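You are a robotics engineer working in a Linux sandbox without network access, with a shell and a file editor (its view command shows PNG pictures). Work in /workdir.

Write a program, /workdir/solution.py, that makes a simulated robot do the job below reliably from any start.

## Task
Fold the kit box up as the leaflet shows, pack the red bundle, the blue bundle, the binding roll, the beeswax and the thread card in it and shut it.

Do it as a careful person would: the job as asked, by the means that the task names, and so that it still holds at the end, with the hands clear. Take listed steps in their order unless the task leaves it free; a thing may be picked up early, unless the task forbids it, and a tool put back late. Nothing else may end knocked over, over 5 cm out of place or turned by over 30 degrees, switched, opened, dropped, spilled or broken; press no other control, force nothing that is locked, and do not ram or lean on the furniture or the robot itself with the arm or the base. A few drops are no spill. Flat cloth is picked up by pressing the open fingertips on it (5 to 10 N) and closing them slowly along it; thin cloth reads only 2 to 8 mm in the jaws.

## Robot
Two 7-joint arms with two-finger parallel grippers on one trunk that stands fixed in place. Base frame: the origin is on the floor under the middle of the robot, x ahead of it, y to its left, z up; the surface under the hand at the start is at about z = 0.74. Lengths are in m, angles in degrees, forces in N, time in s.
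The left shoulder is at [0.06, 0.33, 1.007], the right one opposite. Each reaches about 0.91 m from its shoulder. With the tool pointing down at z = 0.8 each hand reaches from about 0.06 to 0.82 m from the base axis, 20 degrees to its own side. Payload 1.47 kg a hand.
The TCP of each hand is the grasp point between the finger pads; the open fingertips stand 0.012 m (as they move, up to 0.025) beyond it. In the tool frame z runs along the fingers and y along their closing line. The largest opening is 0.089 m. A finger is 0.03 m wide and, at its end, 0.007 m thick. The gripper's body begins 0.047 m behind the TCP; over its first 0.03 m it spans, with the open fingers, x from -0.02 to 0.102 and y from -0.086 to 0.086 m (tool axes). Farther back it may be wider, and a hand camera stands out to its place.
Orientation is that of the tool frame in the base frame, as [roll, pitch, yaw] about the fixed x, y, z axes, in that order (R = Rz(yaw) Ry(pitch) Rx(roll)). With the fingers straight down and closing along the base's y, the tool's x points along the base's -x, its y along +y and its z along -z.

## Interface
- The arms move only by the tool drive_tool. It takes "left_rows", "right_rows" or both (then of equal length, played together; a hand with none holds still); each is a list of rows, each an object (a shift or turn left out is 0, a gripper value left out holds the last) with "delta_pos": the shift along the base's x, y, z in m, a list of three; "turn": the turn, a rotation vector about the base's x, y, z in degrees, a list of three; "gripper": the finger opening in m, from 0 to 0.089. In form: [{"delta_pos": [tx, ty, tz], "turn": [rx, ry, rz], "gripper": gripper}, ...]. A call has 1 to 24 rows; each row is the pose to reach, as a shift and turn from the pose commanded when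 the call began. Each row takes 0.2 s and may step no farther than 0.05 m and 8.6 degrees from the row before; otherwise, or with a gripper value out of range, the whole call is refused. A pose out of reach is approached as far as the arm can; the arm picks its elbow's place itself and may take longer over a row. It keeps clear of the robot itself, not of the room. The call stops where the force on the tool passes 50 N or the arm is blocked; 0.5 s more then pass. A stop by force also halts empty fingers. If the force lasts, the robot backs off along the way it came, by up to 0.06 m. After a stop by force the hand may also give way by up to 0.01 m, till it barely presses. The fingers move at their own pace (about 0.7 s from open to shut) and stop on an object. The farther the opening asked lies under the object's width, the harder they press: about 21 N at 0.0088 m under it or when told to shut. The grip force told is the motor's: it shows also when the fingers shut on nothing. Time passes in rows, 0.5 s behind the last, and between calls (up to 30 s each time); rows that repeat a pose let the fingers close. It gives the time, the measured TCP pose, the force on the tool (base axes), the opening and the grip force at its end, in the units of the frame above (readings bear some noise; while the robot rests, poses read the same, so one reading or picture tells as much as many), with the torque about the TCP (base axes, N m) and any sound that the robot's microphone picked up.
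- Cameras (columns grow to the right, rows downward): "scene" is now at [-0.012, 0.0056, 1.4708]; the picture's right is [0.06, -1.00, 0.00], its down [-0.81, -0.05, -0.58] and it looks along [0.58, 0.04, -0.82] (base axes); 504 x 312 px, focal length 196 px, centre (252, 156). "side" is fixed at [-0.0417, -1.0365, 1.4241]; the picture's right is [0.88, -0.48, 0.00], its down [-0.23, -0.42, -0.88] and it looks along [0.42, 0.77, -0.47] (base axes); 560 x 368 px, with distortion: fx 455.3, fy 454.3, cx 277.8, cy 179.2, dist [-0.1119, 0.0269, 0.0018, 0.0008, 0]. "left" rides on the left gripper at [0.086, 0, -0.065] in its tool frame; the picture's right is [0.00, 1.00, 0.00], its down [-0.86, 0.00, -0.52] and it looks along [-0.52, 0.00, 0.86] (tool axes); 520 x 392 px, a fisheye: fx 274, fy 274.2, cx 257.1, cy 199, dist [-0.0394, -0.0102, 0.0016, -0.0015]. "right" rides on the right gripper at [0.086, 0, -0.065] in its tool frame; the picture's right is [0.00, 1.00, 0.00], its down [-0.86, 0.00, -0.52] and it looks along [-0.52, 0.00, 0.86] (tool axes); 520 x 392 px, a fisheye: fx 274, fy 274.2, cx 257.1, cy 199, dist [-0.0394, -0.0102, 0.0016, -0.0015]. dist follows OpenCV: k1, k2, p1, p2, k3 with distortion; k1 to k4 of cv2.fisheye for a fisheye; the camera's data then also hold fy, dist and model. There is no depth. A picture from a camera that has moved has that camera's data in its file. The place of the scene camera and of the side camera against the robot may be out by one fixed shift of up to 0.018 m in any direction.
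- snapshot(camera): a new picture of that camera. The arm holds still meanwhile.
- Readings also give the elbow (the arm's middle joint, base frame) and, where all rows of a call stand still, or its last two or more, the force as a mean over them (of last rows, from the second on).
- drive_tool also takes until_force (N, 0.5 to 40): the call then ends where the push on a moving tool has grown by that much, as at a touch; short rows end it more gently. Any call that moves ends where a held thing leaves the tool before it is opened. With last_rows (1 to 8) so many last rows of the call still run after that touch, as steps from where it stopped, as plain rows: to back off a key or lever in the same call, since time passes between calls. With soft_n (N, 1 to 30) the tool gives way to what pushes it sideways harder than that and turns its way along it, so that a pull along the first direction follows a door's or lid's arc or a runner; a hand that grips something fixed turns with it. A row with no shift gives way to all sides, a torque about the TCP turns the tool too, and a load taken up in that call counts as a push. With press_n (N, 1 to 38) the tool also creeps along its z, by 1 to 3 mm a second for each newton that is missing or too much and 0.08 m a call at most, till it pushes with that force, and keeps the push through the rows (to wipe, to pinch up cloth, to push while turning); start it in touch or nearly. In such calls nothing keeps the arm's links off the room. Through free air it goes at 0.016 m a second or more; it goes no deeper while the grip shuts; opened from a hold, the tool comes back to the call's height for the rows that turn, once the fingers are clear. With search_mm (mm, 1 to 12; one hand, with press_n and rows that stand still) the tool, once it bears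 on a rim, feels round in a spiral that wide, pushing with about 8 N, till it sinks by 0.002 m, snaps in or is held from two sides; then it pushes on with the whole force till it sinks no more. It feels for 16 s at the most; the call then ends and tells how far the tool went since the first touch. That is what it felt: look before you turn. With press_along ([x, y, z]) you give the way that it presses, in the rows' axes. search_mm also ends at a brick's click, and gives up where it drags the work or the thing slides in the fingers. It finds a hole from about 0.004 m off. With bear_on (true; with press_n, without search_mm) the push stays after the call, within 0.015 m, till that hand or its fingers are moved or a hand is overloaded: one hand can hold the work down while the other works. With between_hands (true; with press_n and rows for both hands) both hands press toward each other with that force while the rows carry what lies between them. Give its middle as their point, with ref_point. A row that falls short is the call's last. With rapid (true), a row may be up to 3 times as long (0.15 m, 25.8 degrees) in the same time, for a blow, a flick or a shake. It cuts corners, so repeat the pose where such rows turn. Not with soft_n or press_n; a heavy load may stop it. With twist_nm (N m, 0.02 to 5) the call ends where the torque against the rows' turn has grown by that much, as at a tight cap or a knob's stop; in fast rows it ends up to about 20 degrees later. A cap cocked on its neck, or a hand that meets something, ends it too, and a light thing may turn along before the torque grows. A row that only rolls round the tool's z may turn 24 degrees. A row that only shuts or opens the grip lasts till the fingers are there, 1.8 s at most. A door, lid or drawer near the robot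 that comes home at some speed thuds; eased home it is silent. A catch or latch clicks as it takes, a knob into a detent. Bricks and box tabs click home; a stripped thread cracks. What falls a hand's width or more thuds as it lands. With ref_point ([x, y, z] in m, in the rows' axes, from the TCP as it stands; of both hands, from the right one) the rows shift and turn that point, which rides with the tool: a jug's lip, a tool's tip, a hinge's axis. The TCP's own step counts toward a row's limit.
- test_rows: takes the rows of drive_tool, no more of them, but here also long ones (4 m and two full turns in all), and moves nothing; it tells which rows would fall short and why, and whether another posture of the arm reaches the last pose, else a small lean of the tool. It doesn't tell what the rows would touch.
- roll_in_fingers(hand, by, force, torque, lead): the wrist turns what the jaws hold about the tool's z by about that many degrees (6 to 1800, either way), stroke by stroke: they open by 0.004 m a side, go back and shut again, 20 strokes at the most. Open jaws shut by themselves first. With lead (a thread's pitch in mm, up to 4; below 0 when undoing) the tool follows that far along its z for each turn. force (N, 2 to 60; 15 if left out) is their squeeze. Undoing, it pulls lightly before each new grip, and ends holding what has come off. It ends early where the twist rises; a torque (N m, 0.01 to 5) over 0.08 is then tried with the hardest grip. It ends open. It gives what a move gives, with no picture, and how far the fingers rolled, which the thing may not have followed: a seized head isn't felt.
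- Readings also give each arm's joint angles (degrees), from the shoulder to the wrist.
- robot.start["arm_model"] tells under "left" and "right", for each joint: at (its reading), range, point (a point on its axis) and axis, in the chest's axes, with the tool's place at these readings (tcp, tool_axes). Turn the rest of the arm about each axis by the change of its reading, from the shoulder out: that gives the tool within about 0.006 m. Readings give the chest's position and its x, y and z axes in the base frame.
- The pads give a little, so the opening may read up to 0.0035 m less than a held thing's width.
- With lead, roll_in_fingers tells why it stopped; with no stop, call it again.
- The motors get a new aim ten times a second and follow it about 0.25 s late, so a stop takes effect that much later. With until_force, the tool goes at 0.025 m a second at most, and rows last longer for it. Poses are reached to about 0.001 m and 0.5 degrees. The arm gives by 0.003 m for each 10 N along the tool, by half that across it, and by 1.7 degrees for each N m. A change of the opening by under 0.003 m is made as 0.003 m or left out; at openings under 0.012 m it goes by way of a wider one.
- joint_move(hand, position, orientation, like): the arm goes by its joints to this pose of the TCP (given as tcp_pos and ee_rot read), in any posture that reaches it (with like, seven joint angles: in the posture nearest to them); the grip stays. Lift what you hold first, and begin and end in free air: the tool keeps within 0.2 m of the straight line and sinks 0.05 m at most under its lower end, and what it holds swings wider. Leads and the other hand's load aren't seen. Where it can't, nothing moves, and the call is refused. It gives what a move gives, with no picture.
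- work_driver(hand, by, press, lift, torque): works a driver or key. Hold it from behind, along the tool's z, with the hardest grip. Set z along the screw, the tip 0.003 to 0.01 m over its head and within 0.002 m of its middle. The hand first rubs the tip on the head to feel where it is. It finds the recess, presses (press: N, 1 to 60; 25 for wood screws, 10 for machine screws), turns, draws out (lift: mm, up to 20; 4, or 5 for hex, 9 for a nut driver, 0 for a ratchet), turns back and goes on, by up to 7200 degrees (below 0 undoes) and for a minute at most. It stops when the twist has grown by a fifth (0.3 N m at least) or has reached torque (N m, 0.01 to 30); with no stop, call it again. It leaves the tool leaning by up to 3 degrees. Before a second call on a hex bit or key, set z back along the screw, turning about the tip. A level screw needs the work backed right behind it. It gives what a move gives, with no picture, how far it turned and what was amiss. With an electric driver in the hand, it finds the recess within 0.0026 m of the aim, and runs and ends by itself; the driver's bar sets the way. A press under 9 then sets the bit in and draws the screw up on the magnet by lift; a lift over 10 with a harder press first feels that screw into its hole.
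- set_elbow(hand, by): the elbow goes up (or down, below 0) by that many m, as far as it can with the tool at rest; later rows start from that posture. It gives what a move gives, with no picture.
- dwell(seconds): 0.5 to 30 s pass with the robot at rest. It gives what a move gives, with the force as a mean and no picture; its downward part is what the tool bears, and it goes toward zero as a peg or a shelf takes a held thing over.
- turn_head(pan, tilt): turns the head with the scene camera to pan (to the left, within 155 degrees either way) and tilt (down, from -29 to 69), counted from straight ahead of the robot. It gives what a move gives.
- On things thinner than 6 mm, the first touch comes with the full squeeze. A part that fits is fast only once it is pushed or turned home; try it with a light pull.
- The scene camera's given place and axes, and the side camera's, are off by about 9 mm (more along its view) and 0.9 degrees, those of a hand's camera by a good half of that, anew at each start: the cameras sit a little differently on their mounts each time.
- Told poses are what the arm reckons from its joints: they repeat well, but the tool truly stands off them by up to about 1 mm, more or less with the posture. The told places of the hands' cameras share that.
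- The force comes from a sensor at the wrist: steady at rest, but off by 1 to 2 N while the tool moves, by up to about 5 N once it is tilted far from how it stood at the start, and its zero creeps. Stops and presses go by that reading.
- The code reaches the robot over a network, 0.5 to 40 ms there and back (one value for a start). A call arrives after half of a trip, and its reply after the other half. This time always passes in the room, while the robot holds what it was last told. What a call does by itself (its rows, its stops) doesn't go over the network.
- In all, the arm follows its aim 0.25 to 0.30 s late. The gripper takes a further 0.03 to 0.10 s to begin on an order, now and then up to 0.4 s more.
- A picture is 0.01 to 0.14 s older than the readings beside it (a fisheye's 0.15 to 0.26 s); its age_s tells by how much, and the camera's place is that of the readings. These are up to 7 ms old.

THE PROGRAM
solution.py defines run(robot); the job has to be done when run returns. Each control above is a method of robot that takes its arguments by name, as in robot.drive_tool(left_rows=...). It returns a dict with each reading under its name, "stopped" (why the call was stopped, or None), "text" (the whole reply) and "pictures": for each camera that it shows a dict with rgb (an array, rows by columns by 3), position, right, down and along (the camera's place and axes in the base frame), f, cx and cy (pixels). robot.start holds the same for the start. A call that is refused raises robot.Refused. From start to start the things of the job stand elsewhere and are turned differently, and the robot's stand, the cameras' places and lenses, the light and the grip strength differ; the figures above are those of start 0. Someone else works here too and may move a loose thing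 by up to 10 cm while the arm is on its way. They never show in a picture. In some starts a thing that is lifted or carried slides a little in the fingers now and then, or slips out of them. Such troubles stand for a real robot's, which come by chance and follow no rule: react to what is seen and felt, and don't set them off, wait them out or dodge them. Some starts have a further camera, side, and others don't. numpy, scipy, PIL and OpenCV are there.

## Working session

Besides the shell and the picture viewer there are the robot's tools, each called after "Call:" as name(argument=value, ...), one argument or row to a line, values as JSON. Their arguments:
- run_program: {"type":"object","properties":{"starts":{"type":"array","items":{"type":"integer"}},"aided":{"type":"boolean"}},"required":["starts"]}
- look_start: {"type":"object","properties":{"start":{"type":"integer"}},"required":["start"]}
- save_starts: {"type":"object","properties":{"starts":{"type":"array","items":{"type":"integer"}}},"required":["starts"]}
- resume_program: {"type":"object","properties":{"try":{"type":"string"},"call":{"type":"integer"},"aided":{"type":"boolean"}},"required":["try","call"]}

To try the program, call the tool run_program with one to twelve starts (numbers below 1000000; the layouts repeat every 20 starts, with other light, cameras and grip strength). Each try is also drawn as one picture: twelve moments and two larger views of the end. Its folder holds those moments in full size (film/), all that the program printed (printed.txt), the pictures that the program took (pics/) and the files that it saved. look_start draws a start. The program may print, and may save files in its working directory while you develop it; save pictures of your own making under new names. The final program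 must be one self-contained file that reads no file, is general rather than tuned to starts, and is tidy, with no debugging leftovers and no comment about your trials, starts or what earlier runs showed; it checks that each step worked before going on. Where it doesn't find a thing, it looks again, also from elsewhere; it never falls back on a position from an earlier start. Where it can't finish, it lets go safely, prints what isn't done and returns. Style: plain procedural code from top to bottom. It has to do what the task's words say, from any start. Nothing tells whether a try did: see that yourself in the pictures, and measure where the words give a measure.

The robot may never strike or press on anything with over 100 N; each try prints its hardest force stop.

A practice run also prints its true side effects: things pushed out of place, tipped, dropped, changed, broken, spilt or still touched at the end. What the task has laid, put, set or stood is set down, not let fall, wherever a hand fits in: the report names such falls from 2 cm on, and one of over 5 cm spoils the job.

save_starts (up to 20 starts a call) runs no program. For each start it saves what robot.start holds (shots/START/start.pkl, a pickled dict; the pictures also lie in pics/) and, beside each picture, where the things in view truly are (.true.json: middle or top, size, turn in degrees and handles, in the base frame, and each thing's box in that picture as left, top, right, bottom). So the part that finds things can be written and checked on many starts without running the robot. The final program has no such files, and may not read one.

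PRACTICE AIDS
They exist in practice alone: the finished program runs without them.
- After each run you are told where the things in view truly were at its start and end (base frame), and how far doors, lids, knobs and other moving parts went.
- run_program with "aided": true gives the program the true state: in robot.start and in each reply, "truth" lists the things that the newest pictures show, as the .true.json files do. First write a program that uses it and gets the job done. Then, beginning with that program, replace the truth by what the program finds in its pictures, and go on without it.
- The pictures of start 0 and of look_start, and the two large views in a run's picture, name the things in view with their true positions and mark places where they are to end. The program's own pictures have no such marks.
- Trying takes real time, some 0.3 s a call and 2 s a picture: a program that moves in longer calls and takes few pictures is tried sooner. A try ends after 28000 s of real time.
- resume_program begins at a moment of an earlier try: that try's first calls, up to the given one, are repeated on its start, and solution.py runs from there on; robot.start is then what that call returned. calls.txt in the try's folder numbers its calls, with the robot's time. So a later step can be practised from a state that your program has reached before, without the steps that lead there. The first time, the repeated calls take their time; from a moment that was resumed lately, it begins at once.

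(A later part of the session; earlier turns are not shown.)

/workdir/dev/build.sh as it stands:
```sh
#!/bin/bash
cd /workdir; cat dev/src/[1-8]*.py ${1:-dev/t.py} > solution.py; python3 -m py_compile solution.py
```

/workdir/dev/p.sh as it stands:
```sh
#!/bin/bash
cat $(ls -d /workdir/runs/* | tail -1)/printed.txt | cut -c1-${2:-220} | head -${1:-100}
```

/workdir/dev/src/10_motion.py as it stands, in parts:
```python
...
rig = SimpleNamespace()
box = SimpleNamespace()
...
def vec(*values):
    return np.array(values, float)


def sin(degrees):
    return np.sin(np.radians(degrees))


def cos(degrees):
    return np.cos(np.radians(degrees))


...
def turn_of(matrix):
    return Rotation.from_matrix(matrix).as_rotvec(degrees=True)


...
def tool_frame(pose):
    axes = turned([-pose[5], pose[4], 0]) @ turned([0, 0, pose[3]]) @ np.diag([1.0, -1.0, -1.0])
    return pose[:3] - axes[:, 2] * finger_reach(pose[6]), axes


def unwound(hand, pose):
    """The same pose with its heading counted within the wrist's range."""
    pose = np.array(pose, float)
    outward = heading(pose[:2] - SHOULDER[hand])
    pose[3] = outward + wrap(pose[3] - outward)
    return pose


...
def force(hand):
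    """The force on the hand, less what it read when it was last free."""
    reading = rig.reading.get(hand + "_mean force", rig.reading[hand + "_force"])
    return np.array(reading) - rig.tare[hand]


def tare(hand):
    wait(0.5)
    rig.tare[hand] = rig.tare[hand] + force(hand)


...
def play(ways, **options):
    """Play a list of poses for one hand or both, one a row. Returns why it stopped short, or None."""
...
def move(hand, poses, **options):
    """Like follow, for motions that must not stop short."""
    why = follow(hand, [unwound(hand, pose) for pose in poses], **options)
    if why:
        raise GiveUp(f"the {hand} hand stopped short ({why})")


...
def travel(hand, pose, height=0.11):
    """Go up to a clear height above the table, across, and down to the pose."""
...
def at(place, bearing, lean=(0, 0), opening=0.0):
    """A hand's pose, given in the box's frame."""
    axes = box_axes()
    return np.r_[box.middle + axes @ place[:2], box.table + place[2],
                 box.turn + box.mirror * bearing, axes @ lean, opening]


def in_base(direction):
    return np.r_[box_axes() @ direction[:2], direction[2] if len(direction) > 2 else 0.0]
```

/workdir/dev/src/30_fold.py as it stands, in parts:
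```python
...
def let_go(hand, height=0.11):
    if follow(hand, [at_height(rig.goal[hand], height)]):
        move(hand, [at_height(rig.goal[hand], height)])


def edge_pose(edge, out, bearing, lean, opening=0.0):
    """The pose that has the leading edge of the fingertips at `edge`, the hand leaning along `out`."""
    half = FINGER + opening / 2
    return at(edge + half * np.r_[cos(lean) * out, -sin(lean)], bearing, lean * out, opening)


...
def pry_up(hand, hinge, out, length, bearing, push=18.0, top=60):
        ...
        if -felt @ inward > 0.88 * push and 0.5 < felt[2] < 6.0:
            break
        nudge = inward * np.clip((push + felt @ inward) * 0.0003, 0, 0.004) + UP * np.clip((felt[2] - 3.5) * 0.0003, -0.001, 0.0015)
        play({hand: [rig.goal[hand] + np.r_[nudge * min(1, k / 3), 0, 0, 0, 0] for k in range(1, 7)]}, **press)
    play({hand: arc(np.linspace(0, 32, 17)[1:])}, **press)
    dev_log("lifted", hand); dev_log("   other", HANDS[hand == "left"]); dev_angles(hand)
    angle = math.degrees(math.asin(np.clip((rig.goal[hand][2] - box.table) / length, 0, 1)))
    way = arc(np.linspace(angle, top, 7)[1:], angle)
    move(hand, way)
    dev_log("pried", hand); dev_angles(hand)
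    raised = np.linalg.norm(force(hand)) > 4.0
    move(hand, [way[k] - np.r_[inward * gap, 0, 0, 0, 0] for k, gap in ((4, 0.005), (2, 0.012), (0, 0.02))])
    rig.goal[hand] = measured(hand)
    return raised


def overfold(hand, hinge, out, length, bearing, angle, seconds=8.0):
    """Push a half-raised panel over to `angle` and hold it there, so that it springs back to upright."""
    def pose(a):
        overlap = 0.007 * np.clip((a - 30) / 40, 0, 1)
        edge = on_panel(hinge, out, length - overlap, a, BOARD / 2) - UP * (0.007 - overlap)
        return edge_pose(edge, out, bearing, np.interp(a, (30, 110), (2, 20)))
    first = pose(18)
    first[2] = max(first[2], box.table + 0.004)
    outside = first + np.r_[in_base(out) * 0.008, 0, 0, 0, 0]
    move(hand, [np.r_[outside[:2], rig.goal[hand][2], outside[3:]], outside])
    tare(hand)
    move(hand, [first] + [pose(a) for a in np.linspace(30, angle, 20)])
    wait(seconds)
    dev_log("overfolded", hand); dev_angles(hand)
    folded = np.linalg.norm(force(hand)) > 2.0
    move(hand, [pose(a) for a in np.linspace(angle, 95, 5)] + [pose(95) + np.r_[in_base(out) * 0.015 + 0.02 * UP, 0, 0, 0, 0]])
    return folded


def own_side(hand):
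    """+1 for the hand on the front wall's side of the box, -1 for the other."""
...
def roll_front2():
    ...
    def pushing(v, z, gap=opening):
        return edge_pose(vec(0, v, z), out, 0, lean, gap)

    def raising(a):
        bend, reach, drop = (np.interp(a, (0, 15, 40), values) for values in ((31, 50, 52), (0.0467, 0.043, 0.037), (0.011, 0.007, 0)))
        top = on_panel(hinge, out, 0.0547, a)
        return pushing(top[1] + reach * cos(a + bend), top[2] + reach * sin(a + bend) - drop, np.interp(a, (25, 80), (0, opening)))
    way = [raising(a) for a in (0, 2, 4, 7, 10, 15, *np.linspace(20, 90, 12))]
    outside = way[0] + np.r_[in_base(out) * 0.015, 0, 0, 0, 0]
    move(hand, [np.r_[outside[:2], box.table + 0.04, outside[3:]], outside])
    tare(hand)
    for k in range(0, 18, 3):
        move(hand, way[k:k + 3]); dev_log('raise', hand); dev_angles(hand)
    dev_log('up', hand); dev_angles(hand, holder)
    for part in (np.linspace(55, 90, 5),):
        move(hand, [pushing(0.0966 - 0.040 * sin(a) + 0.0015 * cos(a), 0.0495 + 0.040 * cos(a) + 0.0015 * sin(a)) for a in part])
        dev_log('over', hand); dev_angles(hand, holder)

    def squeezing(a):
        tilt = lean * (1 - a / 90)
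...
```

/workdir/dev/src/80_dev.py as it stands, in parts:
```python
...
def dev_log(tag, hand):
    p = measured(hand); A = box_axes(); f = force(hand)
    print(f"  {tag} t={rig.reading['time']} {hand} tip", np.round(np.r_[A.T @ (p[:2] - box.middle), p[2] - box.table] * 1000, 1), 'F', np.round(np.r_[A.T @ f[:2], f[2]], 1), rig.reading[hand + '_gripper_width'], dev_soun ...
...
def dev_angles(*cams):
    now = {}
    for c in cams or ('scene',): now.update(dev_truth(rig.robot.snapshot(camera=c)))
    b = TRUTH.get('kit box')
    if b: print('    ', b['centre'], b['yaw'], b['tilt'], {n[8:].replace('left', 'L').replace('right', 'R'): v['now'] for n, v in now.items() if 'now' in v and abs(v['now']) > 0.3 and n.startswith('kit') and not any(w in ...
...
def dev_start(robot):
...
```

```bash
cd /workdir && dev/p.sh 12
```

```text
  down t=278.4 left tip [ 0.5 93.  20.6] F [-1.7  3.2 10. ] 0.0092 
     [0.452, 0.096, 0.741] 179.0 0 {'wall top': 57.5, 'inner wall': 121.8, 'front wall': 90.6, 'L front ear': 90.0, 'R front ear': 90.0, 'R side': 87.6}
  down t=279.1 left tip [ 0.5 93.  20.5] F [-3.9  4.1 15.2] 0.0092 
     [0.452, 0.096, 0.741] 179.0 0 {'wall top': 58.4, 'inner wall': 120.9, 'front wall': 90.6, 'L front ear': 90.0, 'R front ear': 90.0, 'R side': 87.7}
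  down t=279.9 left tip [ 0.4 92.9 20.3] F [-7.1  4.9 22.1] 0.0092 
     [0.452, 0.096, 0.741] 179.0 0 {'wall top': 59.0, 'inner wall': 120.4, 'front wall': 90.5, 'L front ear': 90.0, 'R front ear': 90.0, 'R side': 87.7}
  down t=280.6 left tip [ 0.5 92.9 20.3] F [-10.1   6.3  29.1] 0.0092 
     [0.452, 0.096, 0.741] 179.0 0 {'wall top': 59.5, 'inner wall': 120.0, 'front wall': 90.5, 'L front ear': 90.0, 'R front ear': 90.0, 'R side': 87.8}
  down t=281.4 left tip [ 1.  93.  18.9] F [-11.7   6.9  33.7] 0.0092 
     [0.452, 0.096, 0.741] 179.0 0 {'wall top': 60.0, 'inner wall': 119.5, 'front wall': 90.5, 'L front ear': 90.0, 'R front ear': 90.0, 'R side': 87.8}
  down t=282.1 left tip [ 2.2 92.9 15.5] F [-10.7   7.1  33.6] 0.0092 
     [0.452, 0.096, 0.741] 179.0 0 {'wall top': 60.4, 'inner wall': 119.1, 'front wall': 90.5, 'L front ear': 90.0, 'R front ear': 90.0, 'R side': 87.9}
```

```bash
cd /workdir
cat >> dev/src/80_dev.py <<'EOF'
def dev_test(poses, say=''):
    rows = {}
    for hand, pose in poses.items():
        p0, r0 = tool_frame(rig.goal[hand]); p1, r1 = tool_frame(unwound(hand, pose))
        rows[hand + '_rows'] = [dict(delta_pos=(p1-p0).tolist(), turn=turn_of(r1@r0.T).tolist())]
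    t = rig.robot.test_rows(**rows)['text']
    import re
    print(say, 'OK' if 'every row' in t else re.findall(r'\(row 1: (.*?); (short by [\d.]+)', t) or t[:200])
EOF
cat > dev/t.py <<'EOF'
def run(robot):
    dev_start(robot); HIDE.append('back ear')
    F, K = box.front_hand, box.lid_hand
    for uf, lf in ((0, 0), (0.04, 0), (0.04, 12)):
        pf = at(vec(uf, 0.093, 0.02), 0, (lf, 0))
        for lean in ((0, -20), (0, -30), (-10, -30), (0, -40)):
            dev_test({F: pf, K: at(vec(-0.05, 0.075, 0.008), 90, lean)}, f'X2 {uf} {lf} {lean}')
        for lean in ((-15, -10), (-25, -10), (-25, -20), (-10, -25), (-35, -10)):
            dev_test({F: pf, K: at(vec(-0.05, 0.093, 0.055), 90, lean)}, f'X  {uf} {lf} {lean}')
    for lean in ((0, 10), (0, 20), (0, 30)):
        dev_test({F: at(vec(0.04, 0.093, 0.055), 0, lean), K: at(vec(-0.05, 0.075, 0.008), 90, (0, -30))}, f'press {lean}')
EOF
dev/build.sh
```

```text
(no output)
```

Call:
resume_program(
  try="023_start9",
  call=210,
  aided=true,
)

```text
start 9: the program ran to its end; ended at 278 s after 31 calls; force stops 0; side effects: kit box is still touched; kit box front is still touched; kit box inner is still touched; picture: runs/025_start9/film.png
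truly, at the start (base frame, m): kit box middle [0.427, 0.109, 0.741], turned -178.0 degrees; red bundle middle [0.385, 0.39, 0.749], turned 115.0 degrees; kit box inside top [0.427, 0.107, 0.743], turned -178.0 degrees; blue bundle middle [0.536, 0.391, 0.749], turned -58.0 degrees; binding roll middle [0.49, -0.332, 0.75], turned 164.0 degrees; beeswax middle [0.638, -0.173, 0.749], turned -67.0 degrees; thread card middle [0.71, -0.168, 0.748], turned -169.0 degrees; kit box left lid wing middle [0.541, -0.127, 0.741], turned to 0.0 degrees (shut 90.0, open 0.0); kit box lid flap middle [0.439, -0.238, 0.741], turned to 0.0 degrees (shut 90.0, open 0.0); kit box lid middle [0.436, -0.127, 0.741], turned to 0.0 degrees (shut 90.0, open 0.0); kit box inner wall middle [0.421, 0.284, 0.741], turned to 0.0 degrees (shut 90.0, open 0.0); kit box wall top middle [0.422, 0.257, 0.741], turned to -0.0 degrees (shut 90.0, open 0.0); kit box front wall middle [0.423, 0.229, 0.741], turned to -0.0 degrees (shut 90.0, open 0.0); kit box left front ear middle [0.539, 0.235, 0.741], turned to -0.0 degrees (shut 90.0, open 0.0); kit box right lid wing middle [0.33, -0.134, 0.741], turned to 0.0 degrees (shut 90.0, open 0.0); kit box left back ear middle [0.547, -0.008, 0.741], turned to 0.0 degrees (shut 90.0, open 0.0)
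truly, at the end (base frame, m): kit box middle [0.452, 0.096, 0.741], turned 179.0 degrees; red bundle middle [0.385, 0.39, 0.749], turned 115.0 degrees; kit box inside top [0.452, 0.094, 0.743], turned 179.0 degrees; blue bundle middle [0.536, 0.391, 0.749], turned -58.0 degrees; binding roll middle [0.49, -0.332, 0.75], turned 164.0 degrees; beeswax middle [0.638, -0.173, 0.749], turned -67.0 degrees; thread card middle [0.71, -0.168, 0.748], turned -169.0 degrees; kit box wall top middle [0.453, 0.189, 0.791], turned to 55.9 degrees (shut 90.0, open 0.0); kit box inner wall middle [0.453, 0.186, 0.77], turned to 122.9 degrees (shut 90.0, open 0.0); kit box front wall middle [0.453, 0.192, 0.766], turned to 90.6 degrees (shut 90.0, open 0.0); kit box left front ear middle [0.516, 0.188, 0.767], turned to 90.0 degrees (shut 90.0, open 0.0); kit box right front ear middle [0.389, 0.19, 0.767], turned to 90.0 degrees (shut 90.0, open 0.0); kit box back wall middle [0.45, -0.025, 0.741], turned to 0.0 degrees (shut 90.0, open 0.0); kit box right back ear middle [0.385, 0.004, 0.767], turned to 90.0 degrees (shut 90.0, open 0.0); kit box left back ear middle [0.516, 0.001, 0.767], turned to 88.8 degrees (shut 90.0, open 0.0); kit box right side middle [0.359, 0.097, 0.766], turned to 87.5 degrees (shut 90.0, open 0.0)
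truly, parts that move: kit box left lid wing turns from 90 (shut) to 0 (open) degrees: 0 at the start, 0 to 0 on the way, 0 at the end; kit box lid flap turns from 90 (shut) to 0 (open) degrees: 0 at the start, 0 to 0 on the way, 0 at the end; kit box lid turns from 90 (shut) to 0 (open) degrees: 0 at the start, 0 to 0 on the way, 0 at the end; kit box inner wall turns from 90 (shut) to 0 (open) degrees: 0 at the start, 0 to 123.9 on the way, 122.9 at the end; kit box wall top turns from 90 (shut) to 0 (open) degrees: -0 at the start, -0 to 55.9 on the way, 55.9 at the end; kit box front wall turns from 90 (shut) to 0 (open) degrees: -0 at the start, -0 to 90.7 on the way, 90.6 at the end; kit box left front ear turns from 90 (shut) to 0 (open) degrees: -0 at the start, -0 to 90 on the way, 90 at the end; kit box right lid wing turns from 90 (shut) to 0 (open) degrees: 0 at the start, 0 to 0 on the way, 0 at the end
X2 0 0 (0, -20) OK
X2 0 0 (0, -30) OK
X2 0 0 (-10, -30) OK
X2 0 0 (0, -40) OK
X  0 0 (-15, -10) OK
X  0 0 (-25, -10) OK
X  0 0 (-25, -20) OK
X  0 0 (-10, -25) OK
X  0 0 (-35, -10) OK
X2 0.04 0 (0, -20) OK
X2 0.04 0 (0, -30) OK
X2 0.04 0 (-10, -30) OK
X2 0.04 0 (0, -40) OK
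X  0.04 0 (-15, -10) OK
X  0.04 0 (-25, -10) OK
X  0.04 0 (-25, -20) OK
X  0.04 0 (-10, -25) OK
X  0.04 0 (-35, -10) OK
X2 0.04 12 (0, -20) OK
X2 0.04 12 (0, -30) OK
X2 0.04 12 (-10, -30) OK
X2 0.04 12 (0, -40) OK
X  0.04 12 (-15, -10) OK
X  0.04 12 (-25, -10) OK
X  0.04 12 (-25, -20) OK
X  0.04 12 (-10, -25) OK
X  0.04 12 (-35, -10) OK
press (0, 10) OK
press (0, 20) OK
press (0, 30) OK
```

```bash
cd /workdir && python3 - <<'EOF'
p='/workdir/dev/src/30_fold.py'
s=open(p).read()
s=s.replace("return edge_pose(vec(0, v, z), out, 0, lean, gap)","return edge_pose(vec(0.04, v, z), out, 0, lean, gap)")
old=s[s.index("    for k in range(0, 18, 3):"):]
new='''    move(hand, way)
    dev_log('up', hand); dev_angles(hand)
    move(hand, [pushing(0.0966 - 0.040 * sin(a) + 0.0015 * cos(a), 0.0495 + 0.040 * cos(a) + 0.0015 * sin(a)) for a in np.linspace(55, 90, 5)])

    def squeezing(a):
        tilt = lean * (1 - a / 90)
        inner = vec(0.0899 - 0.030 * cos(a) - 0.0015 * sin(a), 0.0515 - 0.030 * sin(a) + 0.0015 * cos(a))
        gap = (0.0985 - inner[0]) / cos(tilt)
        return at(np.r_[0.04, inner + gap / 2 * vec(cos(tilt), -sin(tilt))], 0, (0, tilt), gap)
    move(hand, [squeezing(a) for a in np.linspace(3, 84, 24)])
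    dev_log('squeezed', hand); dev_angles(hand)
    last = squeezing(90); last[6] = 0.013
    move(hand, [last] * 3)
    dev_log('squeezed', hand); dev_angles(hand)
    travel(holder, at(vec(-0.06, 0.093, 0.068), 90, (-28, -6)), 0.075)
    dev_log('above', holder)
    tare(holder)
    for push in (10, 20, 30, 37):
        play({holder: [rig.goal[holder]] * 8}, press_n=push, press_along=[0, 0, -1], bear_on=True)
        dev_log('press', holder); dev_log('', hand); dev_angles(hand)
    last[6] = 0
    move(hand, [last] * 6)
    dev_log('shut', hand); dev_angles(hand, holder)
    last[6] = 0.03
    move(hand, [last] * 4); dev_log('open', hand); dev_angles(hand)
    let_go(holder); dev_angles(hand, holder)
    let_go(hand); dev_angles(hand, holder)
'''
s=s.replace(old,new)
open(p,'w').write(s)
EOF
cat > dev/t.py <<'EOF'
def run(robot):
    dev_start(robot); HIDE.append('back ear')
    F, K = box.front_hand, box.lid_hand
    roll_front2()
EOF
dev/build.sh
```

```text
(no output)
```

Call:
resume_program(
  try="021_start9",
  call=172,
  aided=true,
)

```text
start 9: the program ran to its end; ended at 290 s after 33 calls; force stops 0; side effects: none; picture: runs/026_start9/film.png
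truly, at the start (base frame, m): kit box middle [0.427, 0.109, 0.741], turned -178.0 degrees; red bundle middle [0.385, 0.39, 0.749], turned 115.0 degrees; kit box inside top [0.427, 0.107, 0.743], turned -178.0 degrees; blue bundle middle [0.536, 0.391, 0.749], turned -58.0 degrees; binding roll middle [0.49, -0.332, 0.75], turned 164.0 degrees; beeswax middle [0.638, -0.173, 0.749], turned -67.0 degrees; thread card middle [0.71, -0.168, 0.748], turned -169.0 degrees; kit box left lid wing middle [0.541, -0.127, 0.741], turned to 0.0 degrees (shut 90.0, open 0.0); kit box lid flap middle [0.439, -0.238, 0.741], turned to 0.0 degrees (shut 90.0, open 0.0); kit box lid middle [0.436, -0.127, 0.741], turned to 0.0 degrees (shut 90.0, open 0.0); kit box inner wall middle [0.421, 0.284, 0.741], turned to 0.0 degrees (shut 90.0, open 0.0); kit box wall top middle [0.422, 0.257, 0.741], turned to -0.0 degrees (shut 90.0, open 0.0); kit box front wall middle [0.423, 0.229, 0.741], turned to -0.0 degrees (shut 90.0, open 0.0); kit box left front ear middle [0.539, 0.235, 0.741], turned to -0.0 degrees (shut 90.0, open 0.0); kit box right lid wing middle [0.33, -0.134, 0.741], turned to 0.0 degrees (shut 90.0, open 0.0); kit box left back ear middle [0.547, -0.008, 0.741], turned to 0.0 degrees (shut 90.0, open 0.0)
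truly, at the end (base frame, m): kit box middle [0.452, 0.097, 0.742], turned 178.0 degrees; red bundle middle [0.385, 0.39, 0.749], turned 115.0 degrees; kit box inside top [0.452, 0.095, 0.743], turned 178.0 degrees; blue bundle middle [0.536, 0.391, 0.749], turned -58.0 degrees; binding roll middle [0.49, -0.332, 0.75], turned 164.0 degrees; beeswax middle [0.638, -0.173, 0.749], turned -67.0 degrees; thread card middle [0.71, -0.168, 0.748], turned -169.0 degrees; kit box right front ear middle [0.391, 0.193, 0.767], turned to 88.2 degrees (shut 90.0, open 0.0); kit box inner wall middle [0.455, 0.199, 0.791], turned to 71.7 degrees (shut 90.0, open 0.0); kit box wall top middle [0.456, 0.222, 0.783], turned to 44.6 degrees (shut 90.0, open 0.0); kit box left front ear middle [0.519, 0.19, 0.768], turned to 86.4 degrees (shut 90.0, open 0.0); kit box front wall middle [0.456, 0.208, 0.761], turned to 52.5 degrees (shut 90.0, open 0.0); kit box right side middle [0.359, 0.1, 0.766], turned to 86.8 degrees (shut 90.0, open 0.0); kit box left side middle [0.545, 0.094, 0.766], turned to 85.8 degrees (shut 90.0, open 0.0); kit box right back ear middle [0.383, 0.006, 0.767], turned to 89.7 degrees (shut 90.0, open 0.0); kit box left back ear middle [0.515, 0.001, 0.767], turned to 88.5 degrees (shut 90.0, open 0.0)
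truly, parts that move: kit box left lid wing turns from 90 (shut) to 0 (open) degrees: 0 at the start, 0 to 0 on the way, 0 at the end; kit box lid flap turns from 90 (shut) to 0 (open) degrees: 0 at the start, 0 to 0 on the way, 0 at the end; kit box lid turns from 90 (shut) to 0 (open) degrees: 0 at the start, 0 to 0 on the way, 0 at the end; kit box inner wall turns from 90 (shut) to 0 (open) degrees: 0 at the start, 0 to 123.2 on the way, 71.7 at the end; kit box wall top turns from 90 (shut) to 0 (open) degrees: -0 at the start, -0 to 88.8 on the way, 44.6 at the end; kit box front wall turns from 90 (shut) to 0 (open) degrees: -0 at the start, -0 to 90.4 on the way, 52.5 at the end; kit box left front ear turns from 90 (shut) to 0 (open) degrees: -0 at the start, -0 to 89.9 on the way, 86.4 at the end; kit box right lid wing turns from 90 (shut) to 0 (open) degrees: 0 at the start, 0 to 0 on the way, 0 at the end
ft tip [40.8 85.7 28.9] F [-5.9 -5.4 15.8] 0.0248 
     [0.452, 0.096, 0.741] 179.0 0 {'L front ear': 89.5, 'wall top': 25.3, 'inner wall': 117.5, 'front wall': 89.5, 'L side': 84.9, 'R front ear': 89.5}
  squeezed t=270.4 left tip [41.2 88.9 25.9] F [-4.  -5.7 12. ] 0.0184 
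     [0.452, 0.096, 0.741] 179.0 0 {'L front ear': 89.6, 'wall top': 35.2, 'inner wall': 122.1, 'front wall': 90.0, 'L side': 86.4, 'R front ear': 89.6}
  above t=273.3 right tip [-59.8  93.5  67.1] F [0.3 0.  0.3] 0.0 
  press t=276.5 right tip [-59.7  94.8  55.9] F [-1.1 -2.3  5.9] 0.0 
   t=276.5 left tip [41.1 92.3 23.7] F [-1.1 -0.4  6.4] 0.0148 
     [0.451, 0.098, 0.743] 179.0 1 {'L front ear': 89.8, 'wall top': 43.5, 'inner wall': 122.5, 'front wall': 90.4, 'R front ear': 89.8, 'R side': 87.4, 'L side': 87.4}
  press t=278.6 right tip [-59.5  96.7  55.4] F [-3.1 -6.7 18.2] 0.0 
   t=278.6 left tip [41.5 93.6 23.7] F [-0.6  1.7  6.1] 0.0152 
     [0.451, 0.098, 0.746] 179.0 2 {'L front ear': 89.8, 'wall top': 45.7, 'inner wall': 121.7, 'front wall': 90.3, 'R front ear': 89.8, 'R side': 87.4, 'L side': 87.4}
  press t=280.8 right tip [-59.4  99.4  54.8] F [-4.6 -8.2 28.1] 0.0 
   t=280.8 left tip [41.5 96.  23.1] F [0.  4.8 5.8] 0.0156 
     [0.451, 0.099, 0.75] 179.0 5 {'L front ear': 89.7, 'wall top': 49.3, 'inner wall': 120.3, 'front wall': 90.2, 'R front ear': 89.7, 'R side': 87.5, 'L side': 87.5}
  press t=282.9 right tip [-59.2 101.8  54.4] F [-5.8 -8.7 35.2] 0.0 
   t=282.9 left tip [41.8 98.  22.9] F [0.8 7.6 5.1] 0.016 
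     [0.451, 0.1, 0.755] 178.0 8 {'L front ear': 89.6, 'wall top': 55.6, 'inner wall': 116.8, 'front wall': 90.0, 'R front ear': 89.6, 'R side': 87.7, 'L side': 87.7}
  shut t=284.9 left tip [41.9 95.  23.8] F [1.4 6.4 4.8] 0.01 
     [0.45, 0.098, 0.745] 178.0 2 {'L front ear': 89.9, 'wall top': 61.8, 'inner wall': 117.8, 'front wall': 90.4, 'R front ear': 89.9, 'R side': 88.0, 'L side': 88.0}
  open t=287.4 left tip [39.9 93.9 21.1] F [-0.9  2.   0.5] 0.0308 
     [0.45, 0.101, 0.758] 177.0 10 {'L front ear': 89.5, 'wall top': 88.8, 'inner wall': 67.5, 'front wall': 88.4, 'R front ear': 89.5, 'R side': 89.0, 'L side': 89.0}
     [0.45, 0.102, 0.742] 178.0 0 {'L front ear': 89.4, 'wall top': 66.7, 'inner wall': 84.5, 'front wall': 87.2, 'R front ear': 89.4, 'L side': 88.5, 'R side': 88.6}
     [0.452, 0.097, 0.742] 178.0 0 {'R front ear': 88.2, 'inner wall': 71.7, 'wall top': 44.6, 'L front ear': 86.4, 'front wall': 52.5, 'R side': 86.8, 'L side': 85.8}
```

```bash
cd /workdir && python3 - <<'EOF'
p='/workdir/dev/src/30_fold.py'
s=open(p).read()
old=s[s.index("    move(hand, [squeezing(a) for a in np.linspace(3, 84, 24)])"):]
new='''    move(hand, [squeezing(a) for a in np.linspace(3, 90, 24)])
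    last = squeezing(90); last[6] = 0.0
    move(hand, [last] * 3)
    dev_log('squeezed', hand); dev_angles(hand)
    slack = at(vec(0.04, 0.0985 - 0.015, 0.022), 0, opening=0.03)
    move(hand, [last + (slack - last) * k / 4 for k in range(1, 5)])
    dev_log('slack', hand); dev_angles(hand)
    travel(holder, at(vec(-0.06, 0.093, 0.064), 90, (-28, 0)), 0.075)
    dev_log('above', holder)
    tare(holder)
    for push in (10, 20, 28):
        ease = (force(holder) - in_base(vec(0, 3))) * vec(0.0003, 0.0003, 0)
        play({holder: [rig.goal[holder] + np.r_[ease, 0, 0, 0, 0]] * 8}, press_n=push, press_along=in_base(vec(-0.1, -0.3, -1)).tolist(), bear_on=True)
        dev_log('press', holder); dev_log('', hand); dev_angles(hand)
    for k in range(1, 5):
        move(hand, [slack + (last - slack) * k / 4] * 2)
        dev_log('shut', hand); dev_log('', holder); dev_angles(hand)
    move(hand, [last] * 4)
    dev_log('shut', hand); dev_angles(hand, holder); print(rig.reading['text'][-400:])
    last[6] = 0.03
    move(hand, [last] * 4); dev_log('open', hand); dev_angles(hand)
    let_go(holder); dev_angles(hand, holder)
    let_go(hand); dev_angles(hand, holder)
'''
s=s.replace(old,new)
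open(p,'w').write(s)
EOF
dev/build.sh
```

```text
(no output)
```

Call:
resume_program(
  try="021_start9",
  call=172,
  aided=true,
)

```text
start 9: the program ran to its end; ended at 293 s after 40 calls; force stops 0; side effects: none; picture: runs/027_start9/film.png
truly, at the start (base frame, m): kit box middle [0.427, 0.109, 0.741], turned -178.0 degrees; red bundle middle [0.385, 0.39, 0.749], turned 115.0 degrees; kit box inside top [0.427, 0.107, 0.743], turned -178.0 degrees; blue bundle middle [0.536, 0.391, 0.749], turned -58.0 degrees; binding roll middle [0.49, -0.332, 0.75], turned 164.0 degrees; beeswax middle [0.638, -0.173, 0.749], turned -67.0 degrees; thread card middle [0.71, -0.168, 0.748], turned -169.0 degrees; kit box left lid wing middle [0.541, -0.127, 0.741], turned to 0.0 degrees (shut 90.0, open 0.0); kit box lid flap middle [0.439, -0.238, 0.741], turned to 0.0 degrees (shut 90.0, open 0.0); kit box lid middle [0.436, -0.127, 0.741], turned to 0.0 degrees (shut 90.0, open 0.0); kit box inner wall middle [0.421, 0.284, 0.741], turned to 0.0 degrees (shut 90.0, open 0.0); kit box wall top middle [0.422, 0.257, 0.741], turned to -0.0 degrees (shut 90.0, open 0.0); kit box front wall middle [0.423, 0.229, 0.741], turned to -0.0 degrees (shut 90.0, open 0.0); kit box left front ear middle [0.539, 0.235, 0.741], turned to -0.0 degrees (shut 90.0, open 0.0); kit box right lid wing middle [0.33, -0.134, 0.741], turned to 0.0 degrees (shut 90.0, open 0.0); kit box left back ear middle [0.547, -0.008, 0.741], turned to 0.0 degrees (shut 90.0, open 0.0)
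truly, at the end (base frame, m): kit box middle [0.457, 0.096, 0.742], turned 176.0 degrees; red bundle middle [0.385, 0.39, 0.749], turned 115.0 degrees; kit box inside top [0.457, 0.094, 0.743], turned 176.0 degrees; blue bundle middle [0.536, 0.391, 0.749], turned -58.0 degrees; binding roll middle [0.49, -0.332, 0.75], turned 164.0 degrees; beeswax middle [0.638, -0.173, 0.749], turned -67.0 degrees; thread card middle [0.71, -0.168, 0.748], turned -169.0 degrees; kit box right front ear middle [0.399, 0.194, 0.767], turned to 88.3 degrees (shut 90.0, open 0.0); kit box inner wall middle [0.463, 0.198, 0.792], turned to 70.4 degrees (shut 90.0, open 0.0); kit box wall top middle [0.465, 0.221, 0.783], turned to 42.7 degrees (shut 90.0, open 0.0); kit box right side middle [0.364, 0.101, 0.766], turned to 86.8 degrees (shut 90.0, open 0.0); kit box left front ear middle [0.528, 0.186, 0.768], turned to 87.8 degrees (shut 90.0, open 0.0); kit box front wall middle [0.464, 0.207, 0.761], turned to 52.1 degrees (shut 90.0, open 0.0); kit box left side middle [0.551, 0.09, 0.766], turned to 84.6 degrees (shut 90.0, open 0.0); kit box right back ear middle [0.385, 0.007, 0.767], turned to 89.7 degrees (shut 90.0, open 0.0); kit box left back ear middle [0.518, -0.002, 0.768], turned to 88.5 degrees (shut 90.0, open 0.0)
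truly, parts that move: kit box left lid wing turns from 90 (shut) to 0 (open) degrees: 0 at the start, 0 to 0 on the way, 0 at the end; kit box lid flap turns from 90 (shut) to 0 (open) degrees: 0 at the start, 0 to 0 on the way, 0 at the end; kit box lid turns from 90 (shut) to 0 (open) degrees: 0 at the start, 0 to 0 on the way, 0 at the end; kit box inner wall turns from 90 (shut) to 0 (open) degrees: 0 at the start, 0 to 121.5 on the way, 70.4 at the end; kit box wall top turns from 90 (shut) to 0 (open) degrees: -0 at the start, -0 to 85.7 on the way, 42.7 at the end; kit box front wall turns from 90 (shut) to 0 (open) degrees: -0 at the start, -0 to 90.5 on the way, 52.1 at the end; kit box left front ear turns from 90 (shut) to 0 (open) degrees: -0 at the start, -0 to 90 on the way, 87.8 at the end; kit box right lid wing turns from 90 (shut) to 0 (open) degrees: 0 at the start, 0 to 0 on the way, 0 at the end
all top': 32.6, 'front wall': 88.9, 'R front ear': 89.5, 'L side': 85.8, 'R side': 86.7}
  shut t=282.9 left tip [40.7 86.1 22.4] F [-0.6  2.5  3.5] 0.0244 
   t=282.9 right tip [-60.7  89.2  55.2] F [-0.6 -1.9 28.8] 0.0 
     [0.448, 0.097, 0.742] 177.0 0 {'L front ear': 89.7, 'wall top': 38.7, 'inner wall': 113.5, 'front wall': 89.4, 'R front ear': 89.6, 'R side': 86.7, 'L side': 86.4}
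  shut t=283.9 left tip [40.8 89.1 22.4] F [0.5 2.8 3.3] 0.018 
   t=283.9 right tip [-60.6  88.6  54.9] F [-1.4 -3.6 29.2] 0.0 
     [0.448, 0.097, 0.742] 177.0 0 {'L front ear': 89.6, 'wall top': 42.8, 'inner wall': 119.2, 'front wall': 89.8, 'R front ear': 89.6, 'R side': 87.0, 'L side': 87.0}
  shut t=285.3 left tip [40.8 92.4 22.5] F [0.2 4.6 3.5] 0.0116 
   t=285.3 right tip [-60.7  87.3  54.1] F [-2.2 -5.5 29.8] 0.0 
     [0.448, 0.097, 0.742] 177.0 0 {'L front ear': 89.9, 'wall top': 54.5, 'inner wall': 120.9, 'front wall': 90.5, 'R front ear': 89.9, 'R side': 87.7, 'L side': 87.7}
  shut t=286.4 left tip [41.  93.2 22.5] F [-0.5  2.9  5.7] 0.0096 
   t=286.4 right tip [-60.8  87.2  53.7] F [-2.4 -5.2 29.4] 0.0 
     [0.449, 0.097, 0.742] 177.0 0 {'L front ear': 90.0, 'wall top': 59.1, 'inner wall': 120.3, 'front wall': 90.5, 'R front ear': 90.0, 'R side': 87.9, 'L side': 87.9}
  shut t=287.7 left tip [41.  93.3 22.4] F [-0.2  2.8  5.1] 0.0096 
     [0.449, 0.098, 0.742] 177.0 1 {'L front ear': 90.0, 'wall top': 60.0, 'inner wall': 119.4, 'front wall': 90.5, 'R front ear': 90.0, 'R side': 88.0, 'L side': 87.9}
8
right_torque: [0.09, -0.09, -0.08]
right_gripper_width: 0.0
right_grip_force: 19.2
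right_joint angles: [57.7, 30.7, 7.4, 106.1, -49.3, 39.8, 12.7]
right_elbow: [0.1579, -0.1619, 1.2321]
left joints allow a turn about the tool's z of: [200.0, -180.0]
chest position: [-0.0004, -0.0003, 1.0071]
chest axes: [[1.0, 0.0, 0.0005], [0.0, 1.0, 0.0003], [-0.0005, -0.0003, 1.0]]
head pan, tilt: [6.0, 54.2]
  open t=290.4 left tip [40.7 92.9 21.5] F [-1.1 -0.5  1.1] 0.0304 
     [0.449, 0.098, 0.742] 177.0 0 {'L front ear': 89.5, 'wall top': 85.7, 'inner wall': 72.9, 'front wall': 88.3, 'R front ear': 89.5, 'R side': 88.8, 'L side': 88.8}
     [0.449, 0.102, 0.742] 178.0 0 {'L front ear': 89.4, 'wall top': 64.2, 'inner wall': 86.0, 'front wall': 87.1, 'R front ear': 89.4, 'L side': 88.4, 'R side': 88.4}
     [0.457, 0.096, 0.742] 176.0 0 {'R front ear': 88.3, 'inner wall': 70.4, 'wall top': 42.7, 'R side': 86.8, 'L front ear': 87.8, 'front wall': 52.1, 'L side': 84.6}
```

```bash
cd /workdir && dev/p.sh 24
```

```text
  up t=261.1 left tip [40.4 92.5 67.7] F [1.3 1.  1.9] 0.0432 
     [0.451, 0.096, 0.741] 179.0 0 {'inner wall': 56.8, 'wall top': 9.7, 'L front ear': 88.3, 'front wall': 81.2, 'R side': 82.2, 'L side': 81.2}
  squeezed t=270.0 left tip [41.  88.6 26.2] F [-4.4 -5.4 12.6] 0.0188 
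     [0.452, 0.096, 0.741] 179.0 0 {'L front ear': 89.6, 'wall top': 35.6, 'inner wall': 121.5, 'front wall': 89.9, 'L side': 86.3, 'R front ear': 89.6}
  slack t=271.3 left tip [40.3 83.5 22.8] F [-0.7  0.7  3.3] 0.0308 
     [0.452, 0.096, 0.741] 179.0 0 {'L front ear': 89.5, 'inner wall': 115.4, 'wall top': 27.4, 'front wall': 88.6, 'L side': 86.5, 'R front ear': 89.5}
  above t=274.0 right tip [-59.7  92.8  62.7] F [ 0.6  0.  -0.1] 0.0 
  press t=277.1 right tip [-60.6  90.8  56.8] F [-0.4 -0.5  8. ] 0.0 
   t=277.1 left tip [40.7 83.2 22.3] F [-0.6  0.   1.6] 0.0312 
     [0.449, 0.097, 0.742] 177.0 0 {'L front ear': 89.5, 'inner wall': 116.2, 'wall top': 26.9, 'front wall': 89.0, 'R front ear': 89.5, 'L side': 86.2, 'R side': 86.7}
  press t=279.3 right tip [-60.4  90.8  55.9] F [-1.3 -1.1 19.9] 0.0 
   t=279.3 left tip [40.8 83.2 22.3] F [-0.1  0.4  1.4] 0.0312 
     [0.449, 0.097, 0.742] 177.0 0 {'L front ear': 89.5, 'inner wall': 115.3, 'wall top': 28.0, 'front wall': 88.9, 'R front ear': 89.5, 'L side': 86.2, 'R side': 86.7}
  press t=281.5 right tip [-60.6  90.4  55.7] F [-0.3 -0.2 27.9] 0.0 
   t=281.5 left tip [40.7 83.2 22.3] F [0.2 0.7 1.3] 0.0312 
     [0.449, 0.097, 0.742] 177.0 0 {'L front ear': 89.5, 'inner wall': 111.2, 'wall top': 32.6, 'front wall': 88.9, 'R front ear': 89.5, 'L side': 85.8, 'R side': 86.7}
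  shut t=282.9 left tip [40.7 86.1 22.4] F [-0.6  2.5  3.5] 0.0244 
   t=282.9 right tip [-60.7  89.2  55.2] F [-0.6 -1.9 28.8] 0.0 
     [0.448, 0.097, 0.742] 177.0 0 {'L front ear': 89.7, 'wall top': 38.7, 'inner wall': 113.5, 'front wall': 89.4, 'R front ear': 89.6, 'R side': 86.7, 'L side': 86.4}
  shut t=283.9 left tip [40.8 89.1 22.4] F [0.5 2.8 3.3] 0.018 
   t=283.9 right tip [-60.6  88.6  54.9] F [-1.4 -3.6 29.2] 0.0 
     [0.448, 0.097, 0.742] 177.0 0 {'L front ear': 89.6, 'wall top': 42.8, 'inner wall': 119.2, 'front wall': 89.8, 'R front ear': 89.6, 'R side': 87.0, 'L side': 87.0}
  shut t=285.3 left tip [40.8 92.4 22.5] F [0.2 4.6 3.5] 0.0116 
   t=285.3 right tip [-60.7  87.3  54.1] F [-2.2 -5.5 29.8] 0.0 
```

```bash
cd /workdir && tail -12 runs/027_start9/calls.txt | tr '\n' ';'
cat > dev/t.py <<'EOF'
def run(robot):
    dev_start(robot); HIDE.append('back ear')
    hand, holder = box.front_hand, box.lid_hand
    last = rig.goal[hand].copy()
    for w in (0.022, 0.016, 0.012, 0, 0):
        last = last.copy(); last[6] = w
        move(hand, [last] * 4); dev_log('shut', hand); dev_log('', holder); dev_angles(hand)
    last = last.copy(); last[6] = 0.03
    move(hand, [last] * 4); dev_log('open', hand); dev_angles(hand)
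    let_go(holder); dev_angles(hand, holder)
    let_go(hand); dev_angles(hand, holder)
EOF
dev/build.sh
```

```text
201 286.4 s snapshot;202 287.7 s drive_tool;203 287.8 s snapshot;204 287.8 s snapshot;205 290.4 s drive_tool;206 290.4 s snapshot;207 292.1 s drive_tool;208 292.1 s snapshot;209 292.1 s snapshot;210 293.2 s drive_tool;211 293.2 s snapshot;212 293.3 s snapshot;
```

Call:
resume_program(
  try="027_start9",
  call=205,
  aided=true,
)

```text
start 9: the program ran to its end; ended at 302 s after 19 calls; force stops 0; side effects: none; picture: runs/028_start9/film.png
truly, at the start (base frame, m): kit box middle [0.427, 0.109, 0.741], turned -178.0 degrees; red bundle middle [0.385, 0.39, 0.749], turned 115.0 degrees; kit box inside top [0.427, 0.107, 0.743], turned -178.0 degrees; blue bundle middle [0.536, 0.391, 0.749], turned -58.0 degrees; binding roll middle [0.49, -0.332, 0.75], turned 164.0 degrees; beeswax middle [0.638, -0.173, 0.749], turned -67.0 degrees; thread card middle [0.71, -0.168, 0.748], turned -169.0 degrees; kit box left lid wing middle [0.541, -0.127, 0.741], turned to 0.0 degrees (shut 90.0, open 0.0); kit box lid flap middle [0.439, -0.238, 0.741], turned to 0.0 degrees (shut 90.0, open 0.0); kit box lid middle [0.436, -0.127, 0.741], turned to 0.0 degrees (shut 90.0, open 0.0); kit box inner wall middle [0.421, 0.284, 0.741], turned to 0.0 degrees (shut 90.0, open 0.0); kit box wall top middle [0.422, 0.257, 0.741], turned to -0.0 degrees (shut 90.0, open 0.0); kit box front wall middle [0.423, 0.229, 0.741], turned to -0.0 degrees (shut 90.0, open 0.0); kit box left front ear middle [0.539, 0.235, 0.741], turned to -0.0 degrees (shut 90.0, open 0.0); kit box right lid wing middle [0.33, -0.134, 0.741], turned to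 0.0 degrees (shut 90.0, open 0.0); kit box left back ear middle [0.547, -0.008, 0.741], turned to 0.0 degrees (shut 90.0, open 0.0)
truly, at the end (base frame, m): kit box middle [0.453, 0.097, 0.742], turned 178.0 degrees; red bundle middle [0.385, 0.39, 0.749], turned 115.0 degrees; kit box inside top [0.453, 0.095, 0.743], turned 178.0 degrees; blue bundle middle [0.536, 0.391, 0.749], turned -58.0 degrees; binding roll middle [0.49, -0.332, 0.75], turned 164.0 degrees; beeswax middle [0.638, -0.173, 0.749], turned -67.0 degrees; thread card middle [0.71, -0.168, 0.748], turned -169.0 degrees; kit box right front ear middle [0.392, 0.193, 0.767], turned to 87.9 degrees (shut 90.0, open 0.0); kit box inner wall middle [0.456, 0.198, 0.791], turned to 68.6 degrees (shut 90.0, open 0.0); kit box wall top middle [0.457, 0.222, 0.783], turned to 48.3 degrees (shut 90.0, open 0.0); kit box left front ear middle [0.52, 0.191, 0.767], turned to 85.8 degrees (shut 90.0, open 0.0); kit box right side middle [0.36, 0.099, 0.766], turned to 86.8 degrees (shut 90.0, open 0.0); kit box front wall middle [0.456, 0.208, 0.761], turned to 52.6 degrees (shut 90.0, open 0.0); kit box left side middle [0.546, 0.095, 0.766], turned to 86.6 degrees (shut 90.0, open 0.0); kit box right back ear middle [0.385, 0.005, 0.767], turned to 89.7 degrees (shut 90.0, open 0.0); kit box left back ear middle [0.517, 0.001, 0.767], turned to 88.4 degrees (shut 90.0, open 0.0)
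truly, parts that move: kit box left lid wing turns from 90 (shut) to 0 (open) degrees: 0 at the start, 0 to 0 on the way, 0 at the end; kit box lid flap turns from 90 (shut) to 0 (open) degrees: 0 at the start, 0 to 0 on the way, 0 at the end; kit box lid turns from 90 (shut) to 0 (open) degrees: 0 at the start, 0 to 0 on the way, 0 at the end; kit box inner wall turns from 90 (shut) to 0 (open) degrees: 0 at the start, 0 to 121.5 on the way, 68.6 at the end; kit box wall top turns from 90 (shut) to 0 (open) degrees: -0 at the start, -0 to 88.6 on the way, 48.3 at the end; kit box front wall turns from 90 (shut) to 0 (open) degrees: -0 at the start, -0 to 90.5 on the way, 52.6 at the end; kit box left front ear turns from 90 (shut) to 0 (open) degrees: -0 at the start, -0 to 90 on the way, 85.8 at the end; kit box right lid wing turns from 90 (shut) to 0 (open) degrees: 0 at the start, 0 to 0 on the way, 0 at the end
  shut t=291.9 left tip [40.  91.6 21.6] F [-0.2 -1.7  0.2] 0.0228 
   t=291.9 right tip [-61.3  84.2  51. ] F [-0.1 -2.8 28.5] 0.0 
     [0.449, 0.098, 0.742] 178.0 0 {'L front ear': 89.5, 'wall top': 88.6, 'inner wall': 73.9, 'front wall': 88.6, 'R front ear': 89.5, 'R side': 89.1, 'L side': 89.1}
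  shut t=293.4 left tip [40.  91.9 21.9] F [ 0.6 -2.   0.2] 0.0184 
   t=293.4 right tip [-61.2  84.6  51. ] F [ 0.2 -1.7 28.1] 0.0 
     [0.45, 0.1, 0.742] 178.0 0 {'L front ear': 89.5, 'wall top': 88.6, 'inner wall': 73.9, 'front wall': 88.6, 'R front ear': 89.5, 'R side': 89.1, 'L side': 89.1}
  shut t=295.0 left tip [39.9 92.  21.8] F [ 0.4 -2.2  1.6] 0.018 
   t=295.0 right tip [-61.2  84.6  51. ] F [ 0.3 -1.  27.9] 0.0 
     [0.451, 0.1, 0.742] 179.0 0 {'L front ear': 89.5, 'wall top': 88.3, 'inner wall': 74.4, 'front wall': 88.6, 'R front ear': 89.5, 'R side': 89.1, 'L side': 89.1}
  shut t=296.6 left tip [39.9 92.3 22.4] F [0.3 0.9 2.5] 0.0176 
   t=296.6 right tip [-61.2  84.5  51.2] F [ 0.3 -1.  28. ] 0.0 
     [0.451, 0.1, 0.741] 179.0 0 {'L front ear': 89.5, 'wall top': 86.8, 'inner wall': 76.7, 'front wall': 88.6, 'R front ear': 89.5, 'R side': 88.9, 'L side': 88.9}
  shut t=297.9 left tip [39.9 92.3 22.4] F [0.4 2.  2.5] 0.0176 
   t=297.9 right tip [-61.3  84.6  51.2] F [ 0.2 -1.  28.1] 0.0 
     [0.451, 0.1, 0.741] 179.0 0 {'L front ear': 89.5, 'wall top': 86.3, 'inner wall': 77.3, 'front wall': 88.6, 'R front ear': 89.5, 'R side': 88.9, 'L side': 88.9}
  open t=299.4 left tip [39.7 92.1 21.6] F [-0.6  0.2  0.2] 0.0296 
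     [0.451, 0.1, 0.742] 179.0 0 {'L front ear': 89.5, 'wall top': 86.4, 'inner wall': 77.2, 'front wall': 88.6, 'R front ear': 89.5, 'R side': 88.9, 'L side': 88.9}
     [0.45, 0.101, 0.742] 179.0 0 {'L front ear': 89.4, 'wall top': 69.1, 'inner wall': 82.0, 'front wall': 87.3, 'R front ear': 89.4, 'L side': 88.5, 'R side': 88.6}
     [0.453, 0.097, 0.742] 178.0 0 {'R front ear': 87.9, 'inner wall': 68.6, 'wall top': 48.3, 'L front ear': 85.8, 'R side': 86.8, 'front wall': 52.6, 'L side': 86.6}
```

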